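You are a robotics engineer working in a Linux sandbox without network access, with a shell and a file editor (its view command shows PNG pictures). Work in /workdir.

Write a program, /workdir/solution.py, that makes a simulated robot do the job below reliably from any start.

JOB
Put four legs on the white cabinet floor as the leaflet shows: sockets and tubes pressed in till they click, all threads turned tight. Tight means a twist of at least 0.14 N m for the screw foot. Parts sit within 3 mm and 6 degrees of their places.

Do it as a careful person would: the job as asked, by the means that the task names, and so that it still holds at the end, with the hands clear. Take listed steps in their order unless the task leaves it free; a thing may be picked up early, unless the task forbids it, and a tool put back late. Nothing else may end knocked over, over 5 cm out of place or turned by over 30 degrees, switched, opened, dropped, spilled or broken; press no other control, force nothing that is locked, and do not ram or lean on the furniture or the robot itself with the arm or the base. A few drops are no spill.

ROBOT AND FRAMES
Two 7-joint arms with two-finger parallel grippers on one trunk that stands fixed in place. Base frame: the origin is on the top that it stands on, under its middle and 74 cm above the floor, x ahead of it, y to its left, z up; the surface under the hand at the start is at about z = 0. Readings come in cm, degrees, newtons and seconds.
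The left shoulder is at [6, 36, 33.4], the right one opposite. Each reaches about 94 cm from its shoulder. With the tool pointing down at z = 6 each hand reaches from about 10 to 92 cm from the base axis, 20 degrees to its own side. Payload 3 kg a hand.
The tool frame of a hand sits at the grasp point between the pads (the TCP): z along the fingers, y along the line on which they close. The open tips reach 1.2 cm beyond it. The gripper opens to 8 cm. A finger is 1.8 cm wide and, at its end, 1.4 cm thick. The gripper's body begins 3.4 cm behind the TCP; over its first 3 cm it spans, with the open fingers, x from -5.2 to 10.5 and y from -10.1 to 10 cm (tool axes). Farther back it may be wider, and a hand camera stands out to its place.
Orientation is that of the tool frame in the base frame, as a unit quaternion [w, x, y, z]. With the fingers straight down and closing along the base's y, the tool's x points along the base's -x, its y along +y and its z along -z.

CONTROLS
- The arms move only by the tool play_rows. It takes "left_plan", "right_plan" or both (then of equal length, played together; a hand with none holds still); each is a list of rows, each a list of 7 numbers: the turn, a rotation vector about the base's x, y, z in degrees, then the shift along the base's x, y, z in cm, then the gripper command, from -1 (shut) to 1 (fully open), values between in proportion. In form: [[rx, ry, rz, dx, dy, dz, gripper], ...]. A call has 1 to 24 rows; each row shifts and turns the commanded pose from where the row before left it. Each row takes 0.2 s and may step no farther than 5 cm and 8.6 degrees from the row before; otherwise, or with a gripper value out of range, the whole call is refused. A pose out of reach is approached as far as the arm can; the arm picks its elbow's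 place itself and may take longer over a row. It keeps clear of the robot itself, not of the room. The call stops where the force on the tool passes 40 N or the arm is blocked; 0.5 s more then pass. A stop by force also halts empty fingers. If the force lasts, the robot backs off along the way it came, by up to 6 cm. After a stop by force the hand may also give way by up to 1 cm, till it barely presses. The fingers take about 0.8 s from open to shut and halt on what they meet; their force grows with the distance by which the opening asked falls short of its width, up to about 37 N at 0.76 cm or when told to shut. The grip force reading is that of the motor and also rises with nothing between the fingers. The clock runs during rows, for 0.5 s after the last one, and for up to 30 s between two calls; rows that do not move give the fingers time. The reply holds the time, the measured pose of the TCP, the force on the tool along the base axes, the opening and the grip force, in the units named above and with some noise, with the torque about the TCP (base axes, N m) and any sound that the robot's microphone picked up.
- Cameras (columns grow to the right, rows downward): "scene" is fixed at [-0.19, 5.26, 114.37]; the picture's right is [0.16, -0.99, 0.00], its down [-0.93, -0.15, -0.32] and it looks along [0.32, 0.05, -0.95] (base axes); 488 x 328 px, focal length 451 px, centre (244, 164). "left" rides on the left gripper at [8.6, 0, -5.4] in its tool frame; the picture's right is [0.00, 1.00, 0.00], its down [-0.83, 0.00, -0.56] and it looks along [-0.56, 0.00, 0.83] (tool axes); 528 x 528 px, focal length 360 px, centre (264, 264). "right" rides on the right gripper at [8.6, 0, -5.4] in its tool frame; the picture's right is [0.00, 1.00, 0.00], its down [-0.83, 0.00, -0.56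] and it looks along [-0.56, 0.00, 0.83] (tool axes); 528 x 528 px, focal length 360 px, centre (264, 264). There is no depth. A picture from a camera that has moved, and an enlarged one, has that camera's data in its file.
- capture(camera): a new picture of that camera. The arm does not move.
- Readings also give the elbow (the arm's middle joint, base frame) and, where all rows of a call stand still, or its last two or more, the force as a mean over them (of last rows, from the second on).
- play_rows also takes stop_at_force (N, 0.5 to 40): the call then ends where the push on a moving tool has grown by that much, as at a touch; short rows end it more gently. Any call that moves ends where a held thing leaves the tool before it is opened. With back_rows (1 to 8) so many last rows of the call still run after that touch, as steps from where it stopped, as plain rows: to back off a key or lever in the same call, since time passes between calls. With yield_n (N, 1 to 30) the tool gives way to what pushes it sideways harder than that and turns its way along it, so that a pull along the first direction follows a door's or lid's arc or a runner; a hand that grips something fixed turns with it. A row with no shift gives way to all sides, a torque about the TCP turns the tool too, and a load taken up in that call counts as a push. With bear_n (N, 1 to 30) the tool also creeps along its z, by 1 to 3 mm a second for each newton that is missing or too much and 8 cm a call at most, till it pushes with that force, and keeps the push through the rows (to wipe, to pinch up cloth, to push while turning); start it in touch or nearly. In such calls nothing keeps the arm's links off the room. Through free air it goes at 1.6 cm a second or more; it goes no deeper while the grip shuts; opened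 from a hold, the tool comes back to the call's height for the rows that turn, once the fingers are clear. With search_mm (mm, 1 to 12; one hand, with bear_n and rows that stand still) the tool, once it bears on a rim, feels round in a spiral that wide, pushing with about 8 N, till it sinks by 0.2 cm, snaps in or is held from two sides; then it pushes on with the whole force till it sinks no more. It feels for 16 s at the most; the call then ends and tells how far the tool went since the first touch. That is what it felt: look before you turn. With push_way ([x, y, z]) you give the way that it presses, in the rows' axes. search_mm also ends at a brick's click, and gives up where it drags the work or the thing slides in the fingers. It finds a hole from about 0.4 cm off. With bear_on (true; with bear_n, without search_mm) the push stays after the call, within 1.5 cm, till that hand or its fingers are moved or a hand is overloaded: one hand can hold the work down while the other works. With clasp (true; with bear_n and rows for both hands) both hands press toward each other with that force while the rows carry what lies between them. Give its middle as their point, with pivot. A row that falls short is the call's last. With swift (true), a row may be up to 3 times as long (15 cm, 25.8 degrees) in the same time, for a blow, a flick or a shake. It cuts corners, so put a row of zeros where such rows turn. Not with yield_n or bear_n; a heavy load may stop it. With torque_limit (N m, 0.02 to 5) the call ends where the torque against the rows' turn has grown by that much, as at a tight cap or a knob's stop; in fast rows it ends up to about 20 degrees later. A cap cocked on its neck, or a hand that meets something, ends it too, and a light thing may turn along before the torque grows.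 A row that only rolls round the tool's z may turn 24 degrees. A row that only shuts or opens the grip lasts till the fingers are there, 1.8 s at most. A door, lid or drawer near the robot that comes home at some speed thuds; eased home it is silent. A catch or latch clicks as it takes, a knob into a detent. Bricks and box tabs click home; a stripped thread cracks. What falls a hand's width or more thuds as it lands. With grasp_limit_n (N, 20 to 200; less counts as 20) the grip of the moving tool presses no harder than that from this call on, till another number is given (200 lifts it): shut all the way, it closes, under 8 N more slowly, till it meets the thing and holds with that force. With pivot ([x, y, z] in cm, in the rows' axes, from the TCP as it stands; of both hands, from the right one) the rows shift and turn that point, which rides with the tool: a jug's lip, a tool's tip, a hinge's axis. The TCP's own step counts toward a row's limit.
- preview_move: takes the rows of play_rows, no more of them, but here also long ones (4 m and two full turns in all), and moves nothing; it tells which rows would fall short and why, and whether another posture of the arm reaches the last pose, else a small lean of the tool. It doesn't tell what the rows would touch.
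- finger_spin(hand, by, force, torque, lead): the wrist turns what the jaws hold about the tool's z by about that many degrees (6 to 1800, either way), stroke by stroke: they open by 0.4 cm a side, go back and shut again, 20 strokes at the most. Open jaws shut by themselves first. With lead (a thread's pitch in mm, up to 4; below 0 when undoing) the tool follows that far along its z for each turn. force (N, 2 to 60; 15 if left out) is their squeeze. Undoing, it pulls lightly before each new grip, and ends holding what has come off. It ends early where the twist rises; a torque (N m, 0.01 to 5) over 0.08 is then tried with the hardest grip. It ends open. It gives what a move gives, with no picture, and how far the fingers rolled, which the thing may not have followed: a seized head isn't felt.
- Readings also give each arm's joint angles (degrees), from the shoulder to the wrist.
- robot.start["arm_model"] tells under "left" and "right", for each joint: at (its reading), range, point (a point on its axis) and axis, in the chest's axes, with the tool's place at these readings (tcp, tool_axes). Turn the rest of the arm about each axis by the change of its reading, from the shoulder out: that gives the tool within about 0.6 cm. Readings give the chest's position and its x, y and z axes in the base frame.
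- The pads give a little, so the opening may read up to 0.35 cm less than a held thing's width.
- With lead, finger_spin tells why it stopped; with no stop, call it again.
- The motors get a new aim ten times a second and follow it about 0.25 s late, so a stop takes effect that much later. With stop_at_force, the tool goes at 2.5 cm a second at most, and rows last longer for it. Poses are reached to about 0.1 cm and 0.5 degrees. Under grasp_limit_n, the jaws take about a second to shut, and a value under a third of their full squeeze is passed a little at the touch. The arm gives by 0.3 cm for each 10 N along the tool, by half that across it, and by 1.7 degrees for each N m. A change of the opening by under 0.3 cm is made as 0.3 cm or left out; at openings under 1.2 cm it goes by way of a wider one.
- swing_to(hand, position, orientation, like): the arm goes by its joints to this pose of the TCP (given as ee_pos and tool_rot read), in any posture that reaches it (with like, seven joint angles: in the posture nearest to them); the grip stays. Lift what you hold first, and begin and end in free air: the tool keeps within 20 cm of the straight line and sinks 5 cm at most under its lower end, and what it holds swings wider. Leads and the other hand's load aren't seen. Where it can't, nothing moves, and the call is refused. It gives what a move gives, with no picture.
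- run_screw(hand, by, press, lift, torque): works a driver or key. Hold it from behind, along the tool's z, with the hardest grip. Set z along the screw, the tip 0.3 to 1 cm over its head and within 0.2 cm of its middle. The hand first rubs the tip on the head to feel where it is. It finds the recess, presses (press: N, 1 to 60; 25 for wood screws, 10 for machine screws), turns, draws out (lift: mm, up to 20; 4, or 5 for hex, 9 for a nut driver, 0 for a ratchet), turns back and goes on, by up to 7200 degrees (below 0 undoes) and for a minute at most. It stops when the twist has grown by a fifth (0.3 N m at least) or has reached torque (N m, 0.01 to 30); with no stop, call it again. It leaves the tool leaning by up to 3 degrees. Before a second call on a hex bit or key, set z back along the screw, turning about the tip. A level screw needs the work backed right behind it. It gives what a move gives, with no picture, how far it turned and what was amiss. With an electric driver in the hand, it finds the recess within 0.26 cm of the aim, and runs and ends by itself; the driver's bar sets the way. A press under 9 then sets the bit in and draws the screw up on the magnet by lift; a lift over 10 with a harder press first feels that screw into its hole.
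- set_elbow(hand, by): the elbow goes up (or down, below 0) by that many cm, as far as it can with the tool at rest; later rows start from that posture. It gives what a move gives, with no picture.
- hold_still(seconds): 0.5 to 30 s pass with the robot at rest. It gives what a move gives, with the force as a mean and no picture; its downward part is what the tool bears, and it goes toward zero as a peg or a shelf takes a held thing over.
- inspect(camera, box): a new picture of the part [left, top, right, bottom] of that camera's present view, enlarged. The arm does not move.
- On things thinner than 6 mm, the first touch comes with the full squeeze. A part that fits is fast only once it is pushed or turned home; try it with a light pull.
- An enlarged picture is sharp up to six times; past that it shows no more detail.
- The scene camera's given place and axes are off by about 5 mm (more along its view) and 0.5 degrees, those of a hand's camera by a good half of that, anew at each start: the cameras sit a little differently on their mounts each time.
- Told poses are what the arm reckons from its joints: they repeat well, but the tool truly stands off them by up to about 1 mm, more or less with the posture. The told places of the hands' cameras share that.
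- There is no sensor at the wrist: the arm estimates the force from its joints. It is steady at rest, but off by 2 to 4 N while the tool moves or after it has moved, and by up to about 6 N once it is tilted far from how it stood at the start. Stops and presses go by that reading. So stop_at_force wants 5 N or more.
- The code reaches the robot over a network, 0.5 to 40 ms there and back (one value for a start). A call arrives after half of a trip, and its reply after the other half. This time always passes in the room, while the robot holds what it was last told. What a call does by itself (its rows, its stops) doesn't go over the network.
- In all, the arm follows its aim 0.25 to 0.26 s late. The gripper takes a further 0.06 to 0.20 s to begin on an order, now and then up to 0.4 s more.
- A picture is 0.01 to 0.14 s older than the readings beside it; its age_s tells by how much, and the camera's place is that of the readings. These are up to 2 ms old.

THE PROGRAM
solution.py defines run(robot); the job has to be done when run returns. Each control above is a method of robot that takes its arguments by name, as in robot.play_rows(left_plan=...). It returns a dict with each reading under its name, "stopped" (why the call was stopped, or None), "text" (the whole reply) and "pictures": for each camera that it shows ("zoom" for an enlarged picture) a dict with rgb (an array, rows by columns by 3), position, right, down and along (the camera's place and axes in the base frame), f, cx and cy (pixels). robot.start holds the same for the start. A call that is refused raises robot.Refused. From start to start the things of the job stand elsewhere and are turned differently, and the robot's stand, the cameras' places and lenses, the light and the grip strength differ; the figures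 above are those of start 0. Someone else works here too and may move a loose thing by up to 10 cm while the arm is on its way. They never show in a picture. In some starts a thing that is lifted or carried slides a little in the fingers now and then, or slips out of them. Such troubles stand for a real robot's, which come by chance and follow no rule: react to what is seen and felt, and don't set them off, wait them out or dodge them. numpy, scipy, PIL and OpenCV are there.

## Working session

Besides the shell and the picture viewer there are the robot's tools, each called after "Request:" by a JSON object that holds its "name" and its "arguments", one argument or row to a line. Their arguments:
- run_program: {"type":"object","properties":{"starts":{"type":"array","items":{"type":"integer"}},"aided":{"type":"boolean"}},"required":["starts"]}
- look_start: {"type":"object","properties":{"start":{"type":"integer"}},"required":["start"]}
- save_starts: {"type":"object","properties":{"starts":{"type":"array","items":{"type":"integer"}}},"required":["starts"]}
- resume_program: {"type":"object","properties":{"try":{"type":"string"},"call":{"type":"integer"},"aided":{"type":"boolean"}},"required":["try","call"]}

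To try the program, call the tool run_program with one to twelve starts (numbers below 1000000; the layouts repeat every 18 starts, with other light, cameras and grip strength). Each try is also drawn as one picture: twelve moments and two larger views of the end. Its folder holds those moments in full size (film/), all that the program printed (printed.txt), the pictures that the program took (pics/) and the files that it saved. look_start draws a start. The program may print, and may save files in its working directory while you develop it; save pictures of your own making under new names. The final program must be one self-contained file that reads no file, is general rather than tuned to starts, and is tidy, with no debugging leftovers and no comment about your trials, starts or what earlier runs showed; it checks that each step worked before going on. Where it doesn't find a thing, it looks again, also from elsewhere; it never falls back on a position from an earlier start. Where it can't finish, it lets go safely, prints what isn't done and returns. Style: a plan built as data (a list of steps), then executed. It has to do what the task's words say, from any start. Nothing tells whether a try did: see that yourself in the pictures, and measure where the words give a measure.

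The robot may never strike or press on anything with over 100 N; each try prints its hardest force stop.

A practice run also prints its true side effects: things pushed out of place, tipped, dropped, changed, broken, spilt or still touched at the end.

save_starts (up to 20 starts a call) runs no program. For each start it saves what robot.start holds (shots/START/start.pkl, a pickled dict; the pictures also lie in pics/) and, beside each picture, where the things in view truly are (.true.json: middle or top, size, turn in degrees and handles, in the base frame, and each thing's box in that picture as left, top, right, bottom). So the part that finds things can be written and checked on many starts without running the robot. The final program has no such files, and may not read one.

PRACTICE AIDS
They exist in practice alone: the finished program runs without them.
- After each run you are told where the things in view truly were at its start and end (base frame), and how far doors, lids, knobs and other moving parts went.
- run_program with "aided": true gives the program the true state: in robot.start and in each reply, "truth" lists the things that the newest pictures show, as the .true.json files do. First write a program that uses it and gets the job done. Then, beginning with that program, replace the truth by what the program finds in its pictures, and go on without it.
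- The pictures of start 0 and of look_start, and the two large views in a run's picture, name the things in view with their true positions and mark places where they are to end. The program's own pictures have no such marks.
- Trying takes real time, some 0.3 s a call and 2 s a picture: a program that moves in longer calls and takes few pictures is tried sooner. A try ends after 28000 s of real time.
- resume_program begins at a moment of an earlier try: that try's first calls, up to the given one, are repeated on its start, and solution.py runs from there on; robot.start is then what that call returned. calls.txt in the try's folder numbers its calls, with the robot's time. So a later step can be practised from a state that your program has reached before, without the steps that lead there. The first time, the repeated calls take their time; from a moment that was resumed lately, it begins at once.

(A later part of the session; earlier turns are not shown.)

Request:
{"name": "run_program", "arguments": {
  "starts": [254,255,256,257,258,259,260,261,262,263,264,265],
  "aided": true
}}

```text
start 254: the program ran to its end; ended at 1619 s after 788 calls; force stops 2, the hardest at 43 N; side effects: none; picture: runs/051_start254/film.png
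truly, at the start (base frame, cm): leg socket middle [23.0, 26.5, 3.8], turned -90.0 degrees; leg socket middle [25.6, 44.5, 3.6], turned -88.0 degrees; leg socket middle [24.9, -44.0, 2.0], turned -74.0 degrees; leg socket middle [26.3, -30.7, 3.8], turned 33.0 degrees; leg tube middle [34.9, 30.7, 3.2], turned -144.0 degrees; leg tube middle [16.7, 49.4, 1.7], turned 49.0 degrees; leg tube middle [2.1, -22.6, 1.7], turned -162.0 degrees; leg tube middle [37.8, -30.7, 3.2], turned 157.0 degrees; screw foot middle [41.7, 26.5, 3.8], turned -90.0 degrees; screw foot middle [46.0, 34.0, 3.8], turned -25.0 degrees; screw foot middle [41.7, -22.5, 3.8], turned -90.0 degrees; screw foot middle [49.4, -40.1, 1.9], turned 55.0 degrees; leg leaflet middle [60.7, 0.2, 13.3], turned -92.0 degrees
truly, at the end (base frame, cm): leg socket middle [36.2, -9.5, 4.3], turned -90.0 degrees; leg socket middle [21.2, -9.5, 4.3], turned -90.0 degrees; leg socket middle [21.2, 13.5, 4.3], turned -90.0 degrees; leg socket middle [36.2, 13.5, 4.3], turned 90.0 degrees; leg tube middle [36.2, -9.5, 8.3], turned 125.0 degrees; leg tube middle [21.2, 13.5, 8.3], turned -130.0 degrees; leg tube middle [36.2, 13.5, 8.3], turned -120.0 degrees; screw foot middle [36.2, 13.5, 11.7], turned -104.0 degrees; screw foot middle [21.2, 13.5, 11.7], turned 36.0 degrees; screw foot middle [36.2, -9.5, 11.7], turned -89.0 degrees; screw foot middle [21.2, -9.5, 11.7], turned -101.0 degrees
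All four legs are fitted and tight.

start 255: the program ran to its end; ended at 1384 s after 642 calls; force stops 0; side effects: none; picture: runs/051_start255/film.png
truly, at the start (base frame, cm): leg socket middle [28.0, 36.5, 3.8], turned -90.0 degrees; leg socket middle [28.0, 47.0, 3.8], turned -90.0 degrees; leg socket middle [17.0, -16.6, 2.0], turned -179.0 degrees; leg socket middle [32.6, -20.8, 3.8], turned -128.0 degrees; leg tube middle [46.9, 40.4, 3.2], turned -85.0 degrees; leg tube middle [44.0, 53.3, 3.2], turned 171.0 degrees; leg tube middle [38.0, -12.5, 5.6], turned -90.0 degrees; leg tube middle [44.8, -29.8, 3.2], turned 75.0 degrees; screw foot middle [42.0, 33.6, 3.8], turned -141.0 degrees; screw foot middle [51.6, 52.8, 3.8], turned -140.0 degrees; screw foot middle [30.3, -9.4, 3.8], turned 161.0 degrees; screw foot middle [42.5, -22.8, 3.8], turned -86.0 degrees; leg leaflet middle [65.6, 9.7, 13.3], turned -93.0 degrees; cabinet floor middle [33.7, 12.0, 2.4], turned -90.0 degrees; leg kit board middle [35.5, 12.0, 1.8], turned -90.0 degrees
truly, at the end (base frame, cm): leg socket middle [41.2, 23.5, 4.3], turned -90.0 degrees; leg socket middle [26.2, 23.5, 4.3], turned -90.0 degrees; leg socket middle [26.2, 0.5, 4.3], turned 90.0 degrees; leg socket middle [41.2, 0.5, 4.3], turned -90.0 degrees; leg tube middle [26.2, 0.5, 8.3], turned -10.0 degrees; leg tube middle [41.2, 23.5, 8.3], turned 45.0 degrees; leg tube middle [41.2, 0.5, 8.3], turned -90.0 degrees; leg tube middle [26.2, 23.5, 8.3], turned -46.0 degrees; screw foot middle [26.2, 23.5, 11.7], turned -149.0 degrees; screw foot middle [26.2, 0.5, 11.7], turned 130.0 degrees; screw foot middle [41.2, 23.5, 11.7], turned -154.0 degrees; screw foot middle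 [41.2, 0.5, 11.7], turned -24.0 degrees
All four legs are fitted and tight.

start 256: the program ran to its end; ended at 1476 s after 683 calls; force stops 1, the hardest at 42 N; side effects: none; picture: runs/051_start256/film.png
truly, at the start (base frame, cm): leg socket middle [28.0, 36.5, 3.8], turned -90.0 degrees; leg socket middle [29.6, 55.9, 2.8], turned -114.0 degrees; leg socket middle [17.6, -14.0, 2.8], turned 144.0 degrees; leg socket middle [23.6, -29.2, 3.5], turned 103.0 degrees; leg tube middle [49.1, 40.2, 3.2], turned -124.0 degrees; leg tube middle [38.9, 53.1, 3.2], turned -117.0 degrees; leg tube middle [33.9, -10.2, 5.6], turned 151.0 degrees; leg tube middle [38.0, -23.0, 5.6], turned -90.0 degrees; screw foot middle [46.1, 33.2, 3.8], turned -98.0 degrees; screw foot middle [49.4, 53.6, 3.8], turned -40.0 degrees; screw foot middle [41.6, -16.2, 3.8], turned 140.0 degrees; screw foot middle [49.7, -20.6, 3.8], turned 88.0 degrees; leg leaflet middle [65.7, 10.2, 13.3], turned -89.0 degrees; cabinet floor middle [33.7, 12.0, 2.4], turned -90.0 degrees; leg kit board middle [35.5, 12.0, 1.8], turned -90.0 degrees
truly, at the end (base frame, cm): leg socket middle [41.2, 0.5, 4.3], turned -90.0 degrees; leg socket middle [26.2, 0.5, 4.3], turned 90.0 degrees; leg socket middle [41.2, 23.5, 4.3], turned 90.0 degrees; leg socket middle [26.2, 23.5, 4.3], turned 90.0 degrees; leg tube middle [26.2, 0.5, 8.3], turned -114.0 degrees; leg tube middle [26.2, 23.5, 8.3], turned -30.0 degrees; leg tube middle [41.2, 0.5, 8.3], turned 165.0 degrees; leg tube middle [41.2, 23.5, 8.3], turned 60.0 degrees; screw foot middle [26.2, 0.5, 11.7], turned -145.0 degrees; screw foot middle [41.2, 23.5, 11.7], turned -53.0 degrees; screw foot middle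 [26.2, 23.5, 11.7], turned 146.0 degrees; screw foot middle [41.2, 0.5, 11.7], turned 120.0 degrees
All four legs are fitted and tight.

start 257: the program ran to its end; ended at 1644 s after 783 calls; force stops 1, the hardest at 41 N; side effects: none; picture: runs/051_start257/film.png
truly, at the start (base frame, cm): leg socket middle [28.0, 26.5, 3.8], turned -90.0 degrees; leg socket middle [29.8, 44.9, 2.8], turned 6.0 degrees; leg socket middle [18.4, -27.6, 2.8], turned -112.0 degrees; leg socket middle [28.6, -40.3, 2.8], turned 39.0 degrees; leg tube middle [38.5, 33.0, 3.2], turned 87.0 degrees; leg tube middle [22.6, 43.2, 3.2], turned 30.0 degrees; leg tube middle [38.0, -22.5, 5.6], turned -90.0 degrees; leg tube middle [38.0, -33.0, 5.6], turned -90.0 degrees; screw foot middle [42.8, 25.6, 3.8], turned -162.0 degrees; screw foot middle [44.5, 42.9, 3.8], turned -77.0 degrees; screw foot middle [46.7, -22.5, 3.8], turned -90.0 degrees; screw foot middle [49.6, -40.4, 3.8], turned -13.0 degrees; leg leaflet middle [65.5, 2.1, 13.3], turned -93.0 degrees; cabinet floor middle [33.7, 2.0, 2.4], turned -90.0 degrees; leg kit board middle [35.5, 2.0, 1.8], turned -90.0 degrees
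truly, at the end (base frame, cm): leg socket middle [41.2, -9.5, 4.3], turned -90.0 degrees; leg socket middle [26.2, 13.5, 4.3], turned 90.0 degrees; leg socket middle [26.2, -9.5, 4.3], turned -90.0 degrees; leg socket middle [41.2, 13.5, 4.3], turned -90.0 degrees; leg tube middle [26.2, 13.5, 8.3], turned -30.0 degrees; leg tube middle [26.2, -9.5, 8.3], turned -45.0 degrees; leg tube middle [41.2, -9.5, 8.3], turned -75.0 degrees; leg tube middle [41.2, 13.5, 8.3], turned 30.0 degrees; screw foot middle [26.2, 13.5, 11.7], turned -158.0 degrees; screw foot middle [26.2, -9.5, 11.7], turned -139.0 degrees; screw foot middle [41.2, -9.5, 11.7], turned -89.0 degrees; screw foot middle [41.2, 13.5, 11.7], turned 64.0 degrees
Setback in "screw in the near right foot": a foot no longer lies where it was seen.
All four legs are fitted and tight.

start 258: the program ran to its end; ended at 1488 s after 693 calls; force stops 1, the hardest at 43 N; side effects: none; picture: runs/051_start258/film.png
truly, at the start (base frame, cm): leg socket middle [28.0, 31.5, 3.8], turned -90.0 degrees; leg socket middle [28.0, 42.0, 3.8], turned -90.0 degrees; leg socket middle [27.5, -37.1, 2.8], turned 36.0 degrees; leg socket middle [27.6, -23.3, 3.5], turned 115.0 degrees; leg tube middle [38.0, 31.5, 5.6], turned -90.0 degrees; leg tube middle [25.2, 48.8, 3.2], turned 95.0 degrees; leg tube middle [38.0, -17.5, 5.6], turned -90.0 degrees; leg tube middle [43.8, -34.0, 3.2], turned -116.0 degrees; screw foot middle [46.7, 31.5, 3.8], turned -90.0 degrees; screw foot middle [40.0, 58.4, 2.3], turned -56.0 degrees; screw foot middle [43.7, -20.1, 3.8], turned 0.0 degrees; screw foot middle [50.8, -28.7, 3.8], turned 113.0 degrees; leg leaflet middle [65.5, 2.2, 13.3],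 turned -89.0 degrees; cabinet floor middle [33.7, 7.0, 2.4], turned -90.0 degrees; leg kit board middle [35.5, 7.0, 1.8], turned -90.0 degrees
truly, at the end (base frame, cm): leg socket middle [41.2, 18.5, 4.3], turned -90.0 degrees; leg socket middle [26.2, 18.5, 4.3], turned -90.0 degrees; leg socket middle [26.2, -4.5, 4.3], turned -90.0 degrees; leg socket middle [41.2, -4.5, 4.3], turned 90.0 degrees; leg tube middle [41.2, 18.5, 8.3], turned -91.0 degrees; leg tube middle [26.2, -4.5, 8.3], turned -61.0 degrees; leg tube middle [41.2, -4.5, 8.3], turned -91.0 degrees; leg tube middle [26.2, 18.5, 8.3], turned -82.0 degrees; screw foot middle [26.2, 18.5, 11.7], turned -119.0 degrees; screw foot middle [26.2, -4.5, 11.7], turned -78.0 degrees; screw foot middle [41.2, 18.5, 11.7], turned 14.0 degrees; screw foot middle [41.2, -4.5, 11.7], turned 157.0 degrees
All four legs are fitted and tight.

start 259: the program ran to its end; ended at 1460 s after 678 calls; force stops 0; side effects: none; picture: runs/051_start259/film.png
truly, at the start (base frame, cm): leg socket middle [28.0, 16.5, 3.8], turned -90.0 degrees; leg socket middle [33.4, 34.4, 3.6], turned -105.0 degrees; leg socket middle [19.4, -41.3, 3.6], turned 170.0 degrees; leg socket middle [24.6, -50.6, 3.6], turned 87.0 degrees; leg tube middle [48.7, 22.9, 3.2], turned -89.0 degrees; leg tube middle [38.0, 27.0, 5.6], turned -90.0 degrees; leg tube middle [26.3, -27.7, 3.2], turned -97.0 degrees; leg tube middle [38.0, -43.0, 5.6], turned -90.0 degrees; screw foot middle [45.3, 13.4, 3.8], turned 11.0 degrees; screw foot middle [49.5, 31.6, 3.8], turned 8.0 degrees; screw foot middle [49.9, -32.9, 3.8], turned -112.0 degrees; screw foot middle [42.4, -50.7, 3.8], turned 14.0 degrees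; leg leaflet middle [64.6, -10.1, 13.3], turned -92.0 degrees; cabinet floor middle [33.7, -8.0, 2.4], turned -90.0 degrees; leg kit board middle [35.5, -8.0, 1.8], turned -90.0 degrees
truly, at the end (base frame, cm): leg socket middle [41.2, -19.5, 4.3], turned -90.0 degrees; leg socket middle [41.2, 3.5, 4.3], turned -90.0 degrees; leg socket middle [26.2, -19.4, 4.3], turned -90.0 degrees; leg socket middle [26.2, 3.6, 4.3], turned 90.0 degrees; leg tube middle [26.2, 3.6, 8.3], turned -60.0 degrees; leg tube middle [41.2, -19.5, 8.3], turned 165.0 degrees; leg tube middle [26.2, -19.4, 8.3], turned 88.0 degrees; leg tube middle [41.2, 3.5, 8.3], turned 15.0 degrees; screw foot middle [41.2, 3.5, 11.7], turned 14.0 degrees; screw foot middle [41.2, -19.5, 11.7], turned -96.0 degrees; screw foot middle [26.2, 3.6, 11.7], turned -19.0 degrees; screw foot middle [26.2, -19.4, 11.7], turned 134.0 degrees
All four legs are fitted and tight.

start 260: the program ran to its end; ended at 1411 s after 639 calls; force stops 1, the hardest at 40 N; side effects: none; picture: runs/051_start260/film.png
truly, at the start (base frame, cm): leg socket middle [28.0, 26.5, 3.8], turned -90.0 degrees; leg socket middle [36.0, 47.2, 2.0], turned 95.0 degrees; leg socket middle [18.6, -23.0, 2.8], turned 66.0 degrees; leg socket middle [27.4, -40.0, 2.9], turned -179.0 degrees; leg tube middle [40.6, 30.9, 3.2], turned -81.0 degrees; leg tube middle [46.4, 44.6, 3.2], turned 105.0 degrees; leg tube middle [41.7, -18.9, 3.2], turned -166.0 degrees; leg tube middle [42.9, -37.7, 3.2], turned 9.0 degrees; screw foot middle [47.2, 29.8, 3.8], turned -19.0 degrees; screw foot middle [46.7, 37.0, 3.8], turned -90.0 degrees; screw foot middle [49.9, -29.6, 3.8], turned 95.0 degrees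; screw foot middle [51.6, -39.8, 3.8], turned 57.0 degrees; leg leaflet middle [63.2, 4.9, 13.3], turned -90.0 degrees; cabinet floor middle [33.7, 2.0, 2.4], turned -90.0 degrees; leg kit board middle [35.5, 2.0, 1.8], turned -90.0 degrees
truly, at the end (base frame, cm): leg socket middle [41.2, -9.5, 4.3], turned -90.0 degrees; leg socket middle [41.2, 13.5, 4.3], turned 90.0 degrees; leg socket middle [26.2, 13.5, 4.3], turned -90.0 degrees; leg socket middle [26.2, -9.5, 4.3], turned 90.0 degrees; leg tube middle [26.2, 13.5, 8.3], turned 150.0 degrees; leg tube middle [41.2, 13.5, 8.3], turned 75.0 degrees; leg tube middle [26.2, -9.5, 8.3], turned 135.0 degrees; leg tube middle [41.2, -9.5, 8.3], turned -90.0 degrees; screw foot middle [26.2, 13.5, 11.7], turned -49.0 degrees; screw foot middle [26.2, -9.5, 11.7], turned -135.0 degrees; screw foot middle [41.2, 13.5, 11.7], turned 139.0 degrees; screw foot middle [41.2, -9.5, 11.7], turned 133.0 degrees
All four legs are fitted and tight.

start 261: the program ran to its end; ended at 1532 s after 704 calls; force stops 2, the hardest at 43 N; side effects: none; picture: runs/051_start261/film.png
truly, at the start (base frame, cm): leg socket middle [28.0, 26.5, 3.8], turned -90.0 degrees; leg socket middle [28.0, 37.0, 3.8], turned -90.0 degrees; leg socket middle [26.1, -43.0, 2.0], turned -95.0 degrees; leg socket middle [20.3, -27.0, 2.9], turned 75.0 degrees; leg tube middle [42.3, 33.3, 3.2], turned -13.0 degrees; leg tube middle [34.6, 43.9, 3.2], turned -57.0 degrees; leg tube middle [42.7, -26.6, 3.2], turned -7.0 degrees; leg tube middle [52.7, -47.2, 1.7], turned 147.0 degrees; screw foot middle [46.7, 26.5, 3.8], turned -90.0 degrees; screw foot middle [51.1, 37.0, 3.8], turned 22.0 degrees;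 screw foot middle [46.7, -22.5, 3.8], turned -90.0 degrees; screw foot middle [54.0, -52.6, 2.3], turned 173.0 degrees; leg leaflet middle [63.3, 6.8, 13.3], turned -90.0 degrees; cabinet floor middle [33.7, 2.0, 2.4], turned -90.0 degrees; leg kit board middle [35.5, 2.0, 1.8], turned -90.0 degrees
truly, at the end (base frame, cm): leg socket middle [41.2, -9.5, 4.3], turned -90.0 degrees; leg socket middle [41.2, 13.5, 4.3], turned -90.0 degrees; leg socket middle [26.2, 13.5, 4.3], turned -90.0 degrees; leg socket middle [26.2, -9.5, 4.3], turned 90.0 degrees; leg tube middle [26.2, 13.5, 8.3], turned -106.0 degrees; leg tube middle [41.2, -9.5, 8.3], turned -121.0 degrees; leg tube middle [41.2, 13.5, 8.3], turned 120.0 degrees; leg tube middle [26.2, -9.5, 8.3], turned 48.0 degrees; screw foot middle [26.2, 13.5, 11.7], turned -91.0 degrees; screw foot middle [41.2, -9.5, 11.7], turned -8.0 degrees; screw foot middle [41.2, 13.5, 11.7], turned -80.0 degrees; screw foot middle [26.2, -9.5, 11.7], turned -175.0 degrees
All four legs are fitted and tight.

start 262: the program ran to its end; ended at 1537 s after 716 calls; force stops 0; side effects: none; picture: runs/051_start262/film.png
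truly, at the start (base frame, cm): leg socket middle [28.0, 26.5, 3.8], turned -90.0 degrees; leg socket middle [28.0, 37.0, 3.8], turned -90.0 degrees; leg socket middle [26.2, -43.1, 2.0], turned 89.0 degrees; leg socket middle [19.0, -33.1, 2.8], turned -130.0 degrees; leg tube middle [38.0, 26.5, 5.6], turned -90.0 degrees; leg tube middle [26.5, 44.3, 3.2], turned 127.0 degrees; leg tube middle [44.4, -27.1, 3.2], turned -122.0 degrees; leg tube middle [48.5, -40.3, 3.2], turned 80.0 degrees; screw foot middle [46.8, 31.8, 3.8], turned 126.0 degrees; screw foot middle [46.9, 40.9, 3.8], turned -148.0 degrees; screw foot middle [46.4, -19.2, 3.8], turned -1.0 degrees; screw foot middle [39.5, -39.5, 3.8], turned 165.0 degrees; leg leaflet middle [63.7, -0.4, 13.3], turned -90.0 degrees; cabinet floor middle [33.7, 2.0, 2.4], turned -90.0 degrees; leg kit board middle [35.5, 2.0, 1.8], turned -90.0 degrees
truly, at the end (base frame, cm): leg socket middle [41.2, -9.5, 4.3], turned -90.0 degrees; leg socket middle [41.2, 13.5, 4.3], turned -90.0 degrees; leg socket middle [26.2, 13.5, 4.3], turned 90.0 degrees; leg socket middle [26.2, -9.5, 4.3], turned -90.0 degrees; leg tube middle [41.2, -9.5, 8.3], turned 135.0 degrees; leg tube middle [26.2, 13.5, 8.3], turned -62.0 degrees; leg tube middle [26.2, -9.5, 8.3], turned 45.0 degrees; leg tube middle [41.2, 13.5, 8.3], turned -60.0 degrees; screw foot middle [41.2, 13.5, 11.7], turned 83.0 degrees; screw foot middle [26.2, 13.5, 11.7], turned 172.0 degrees; screw foot middle [41.2, -9.5, 11.7], turned 16.0 degrees; screw foot middle [26.2, -9.5, 11.7], turned -120.0 degrees
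All four legs are fitted and tight.

start 263: the program ran to its end; ended at 2081 s after 1111 calls; force stops 1, the hardest at 42 N; side effects: none; picture: runs/051_start263/film.png
truly, at the start (base frame, cm): leg socket middle [28.0, 26.5, 3.8], turned -90.0 degrees; leg socket middle [28.0, 37.0, 3.8], turned -90.0 degrees; leg socket middle [36.0, -41.7, 2.8], turned 42.0 degrees; leg socket middle [24.3, -35.5, 3.8], turned -143.0 degrees; leg tube middle [38.0, 26.5, 5.6], turned -90.0 degrees; leg tube middle [27.2, 45.3, 3.2], turned -170.0 degrees; leg tube middle [19.6, -20.2, 3.2], turned 116.0 degrees; screw foot middle [47.8, 32.9, 3.8], turned -146.0 degrees; screw foot middle [47.3, 54.7, 2.3], turned 173.0 degrees; screw foot middle [49.9, -26.9, 3.8], turned 22.0 degrees; screw foot middle [42.1, -30.8, 3.8], turned 93.0 degrees; leg leaflet middle [65.1, 2.4, 13.3], turned -89.0 degrees; leg kit board middle [35.5, 2.0, 1.8], turned -90.0 degrees; cabinet floor middle [33.7, 2.0, 2.4], turned -90.0 degrees
truly, at the end (base frame, cm): leg socket middle [41.2, -9.5, 4.3], turned -90.0 degrees; leg socket middle [26.2, 13.5, 4.3], turned -90.0 degrees; leg socket middle [41.2, 13.5, 4.3], turned 90.0 degrees; leg socket middle [26.2, -9.5, 4.3], turned 90.0 degrees; leg tube middle [41.2, -9.5, 8.3], turned -59.0 degrees; leg tube middle [26.2, 13.5, 8.3], turned -49.0 degrees; leg tube middle [26.2, -9.5, 8.3], turned -14.0 degrees; leg tube middle [41.2, 13.5, 8.3], turned 101.0 degrees; screw foot middle [26.2, 13.5, 11.7], turned 128.0 degrees; screw foot middle [26.2, -9.5, 11.7], turned 118.0 degrees; screw foot middle [41.2, -9.5, 11.7], turned 53.0 degrees; screw foot middle [41.2, 13.5, 11.7], turned -164.0 degrees
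Setback in "press in the near right socket": a tube no longer lies where it was seen.
Setback in "press in the near left tube": the tube slipped out of the fingers.
Setback in "press in the near left tube": the tube slipped out of the fingers.
Setback in "screw in the near left foot": the foot cannot be put down as it is held.
All four legs are fitted and tight.

start 264: the program ran to its end; ended at 1579 s after 722 calls; force stops 0; side effects: none; picture: runs/051_start264/film.png
truly, at the start (base frame, cm): leg socket middle [28.0, 36.5, 3.8], turned -90.0 degrees; leg socket middle [28.0, 47.0, 3.8], turned -90.0 degrees; leg socket middle [28.0, -12.5, 3.8], turned -90.0 degrees; leg socket middle [14.4, -19.8, 2.4], turned 152.0 degrees; leg tube middle [38.6, 40.6, 3.2], turned -89.0 degrees; leg tube middle [38.0, 53.9, 3.2], turned -95.0 degrees; leg tube middle [40.0, -8.6, 3.2], turned -94.0 degrees; leg tube middle [40.9, -29.4, 3.2], turned 75.0 degrees; screw foot middle [46.1, 39.6, 3.8], turned 151.0 degrees; screw foot middle [46.6, 54.1, 3.8], turned 179.0 degrees; screw foot middle [46.7, -17.9, 3.8], turned 111.0 degrees; screw foot middle [47.5, -29.3, 3.8], turned 120.0 degrees; leg leaflet middle [65.3, 13.7, 13.3], turned -91.0 degrees; cabinet floor middle [33.7, 12.0, 2.4], turned -90.0 degrees; leg kit board middle [35.5, 12.0, 1.8], turned -90.0 degrees
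truly, at the end (base frame, cm): leg socket middle [41.2, 23.5, 4.3], turned -90.0 degrees; leg socket middle [26.2, 23.5, 4.3], turned -90.0 degrees; leg socket middle [41.2, 0.5, 4.3], turned -90.0 degrees; leg socket middle [26.2, 0.5, 4.3], turned -90.0 degrees; leg tube middle [26.2, 23.5, 8.3], turned -143.0 degrees; leg tube middle [41.2, 23.5, 8.3], turned 48.0 degrees; leg tube middle [26.2, 0.5, 8.3], turned 31.0 degrees; leg tube middle [41.2, 0.5, 8.3], turned -73.0 degrees; screw foot middle [26.2, 0.5, 11.7], turned 107.0 degrees; screw foot middle [41.2, 23.5, 11.7], turned 121.0 degrees; screw foot middle [41.2, 0.5, 11.7], turned 127.0 degrees; screw foot middle [26.2, 23.5, 11.7], turned 126.0 degrees
All four legs are fitted and tight.

start 265: the program ran to its end; ended at 1509 s after 685 calls; force stops 0; side effects: none; picture: runs/051_start265/film.png
truly, at the start (base frame, cm): leg socket middle [28.0, 26.5, 3.8], turned -90.0 degrees; leg socket middle [28.0, 37.0, 3.8], turned -90.0 degrees; leg socket middle [20.7, -35.2, 3.5], turned -174.0 degrees; leg socket middle [36.4, -40.0, 2.8], turned -172.0 degrees; leg tube middle [42.3, 24.0, 3.2], turned -171.0 degrees; leg tube middle [46.5, 47.9, 2.4], turned -164.0 degrees; leg tube middle [38.0, -22.5, 5.6], turned -90.0 degrees; leg tube middle [38.0, -33.0, 5.6], turned -90.0 degrees; screw foot middle [39.5, 33.6, 3.8], turned -53.0 degrees; screw foot middle [30.7, 56.2, 2.3], turned 44.0 degrees; screw foot middle [46.7, -22.5, 3.8], turned -90.0 degrees; screw foot middle [49.8, -34.3, 3.8], turned 42.0 degrees; leg leaflet middle [64.7, -5.4, 13.3], turned -87.0 degrees
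truly, at the end (base frame, cm): leg socket middle [41.2, -9.5, 4.3], turned -90.0 degrees; leg socket middle [41.2, 13.5, 4.3], turned -90.0 degrees; leg socket middle [26.2, -9.5, 4.3], turned 90.0 degrees; leg socket middle [26.2, 13.5, 4.3], turned -90.0 degrees; leg tube middle [26.2, -9.5, 8.3], turned -40.0 degrees; leg tube middle [26.2, 13.5, 8.3], turned 151.0 degrees; leg tube middle [41.2, -9.5, 8.3], turned -75.0 degrees; leg tube middle [41.2, 13.5, 8.3], turned -45.0 degrees; screw foot middle [26.2, 13.5, 11.7], turned -82.0 degrees; screw foot middle [26.2, -9.5, 11.7], turned -48.0 degrees; screw foot middle [41.2, -9.5, 11.7], turned -89.0 degrees; screw foot middle [41.2, 13.5, 11.7], turned 116.0 degrees
All four legs are fitted and tight.
```

```bash
cd /workdir && ls && awk 'length>100' src/*.py | head; ls runs | tail -15; grep -H "FLOOR\|SETBACK\|pop\|thud" runs/051_start*/log.txt | head -60
```

```text
a.txt
a2.txt
b.txt
b2.txt
build.py
c0.txt
c1.txt
d0.txt
d1.txt
dev
e1.py
e10.py
e11.py
e12.py
e13.py
e2.py
e3.py
e4.py
e5.py
e6.py
e7.py
e8.py
e9.py
ed.py
edges.pkl
mkresume.py
mont.py
pics
runs
shots
show.sh
solution.py
solution_033.py
solution_042.py
src
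src_033
src_bak024
src_bak027
src_bak031
src_bak032
src_bak038
src_bak040
src_bak041
src_bak042
src_pretidy
start0
t.py
t1.py
t2.py
t_170.py
t_all.sh
t_carry.py
t_choice.py
t_close.py
t_col.py
t_cov.py
t_dims.py
t_drop.py
t_drop2.py
t_dry.py
t_edge.py
t_edge2.py
t_edge3.py
t_far.py
t_fin.py
t_floor.py
t_floor2.py
t_floor3.py
t_held.py
t_ins.py
t_kin.py
t_leaf.py
t_mem.py
t_mem2.py
t_moves.py
t_park.py
t_plan.py
t_reach.py
t_reg.py
t_retry.py
t_short.py
t_steps.py
t_surv.py
t_surv2.py
t_tube.py
t_why.py
t_yaw.py
t_yaw2.py
tab.py
y0.pkl
y1.pkl
050_start235
050_start238
050_start240
051_start254
051_start255
051_start256
051_start257
051_start258
051_start259
051_start260
051_start261
051_start262
051_start263
051_start264
051_start265
runs/051_start254/log.txt: 648.7     FLOOR  q [1.17 1.17 0.5 ] xy 0.07 z 0.06 at [28.63  1.98  3.34] tilt 0.1 legs [36.14 -9.51  3.32] [36.12 13.49  3.36] [21.12 13.47  3.35] [21.14 -9.53  3.32]
runs/051_start257/log.txt:1306.4     SETBACK in recognise : a foot no longer lies where it was seen view 101 call 622
runs/051_start257/log.txt:1367.6   FLOOR  q [1.31 1.31 0.55] xy 0.04 z 0.04 at [33.66  2.13  3.31] tilt 0.1 legs [41.16 -9.37  3.3 ] [41.17 13.63  3.34] [26.17 13.63  3.32] [26.16 -9.37  3.29]
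runs/051_start263/log.txt: 270.6     SETBACK in recognise : a tube no longer lies where it was seen view 37 call 178
runs/051_start263/log.txt: 327.8   FLOOR  q [0.96 0.96 0.51] xy 0.10 z 0.09 at [33.76  1.94  3.35] tilt 0.2 legs [41.27 -9.56  3.34] [41.26 13.44  3.32] [26.26 13.44  3.36] [26.27 -9.56  3.38]
runs/051_start263/log.txt: 573.4    SETBACK in pick_up : the tube slipped out of the fingers view 77 call 371
runs/051_start263/log.txt: 631.6   FLOOR  q [1.09 1.09 0.48] xy 0.09 z 0.08 at [33.75  1.97  3.34] tilt 0.2 legs [41.24 -9.53  3.38] [41.25 13.47  3.32] [26.25 13.47  3.31] [26.24 -9.53  3.37]
runs/051_start263/log.txt: 680.2    SETBACK in pick_up : the tube slipped out of the fingers view 98 call 446
runs/051_start263/log.txt: 739.0   FLOOR  q [1.05 1.05 0.46] xy 0.09 z 0.08 at [33.76  1.96  3.33] tilt 0.2 legs [41.25 -9.54  3.36] [41.27 13.46  3.29] [26.27 13.47  3.31] [26.25 -9.53  3.38]
runs/051_start263/log.txt: 914.8     FLOOR  q [1.05 1.05 0.47] xy 0.05 z 0.10 at [33.8   1.99  3.34] tilt 0.2 legs [41.31 -9.5   3.37] [41.29 13.5   3.29] [26.29 13.49  3.32] [26.31 -9.51  3.39]
runs/051_start263/log.txt:1527.3     SETBACK in carry : the foot cannot be put down as it is held view 176 call 840
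runs/051_start263/log.txt:1527.3    SETBACK in carry : the foot slipped out of the fingers view 176 call 840
runs/051_start263/log.txt:1588.8   FLOOR  q [1.1  1.09 0.4 ] xy 0.07 z 0.08 at [33.77  2.    3.34] tilt 0.2 legs [41.24 -9.51  3.37] [41.29 13.49  3.31] [26.29 13.52  3.31] [26.24 -9.48  3.38]
```

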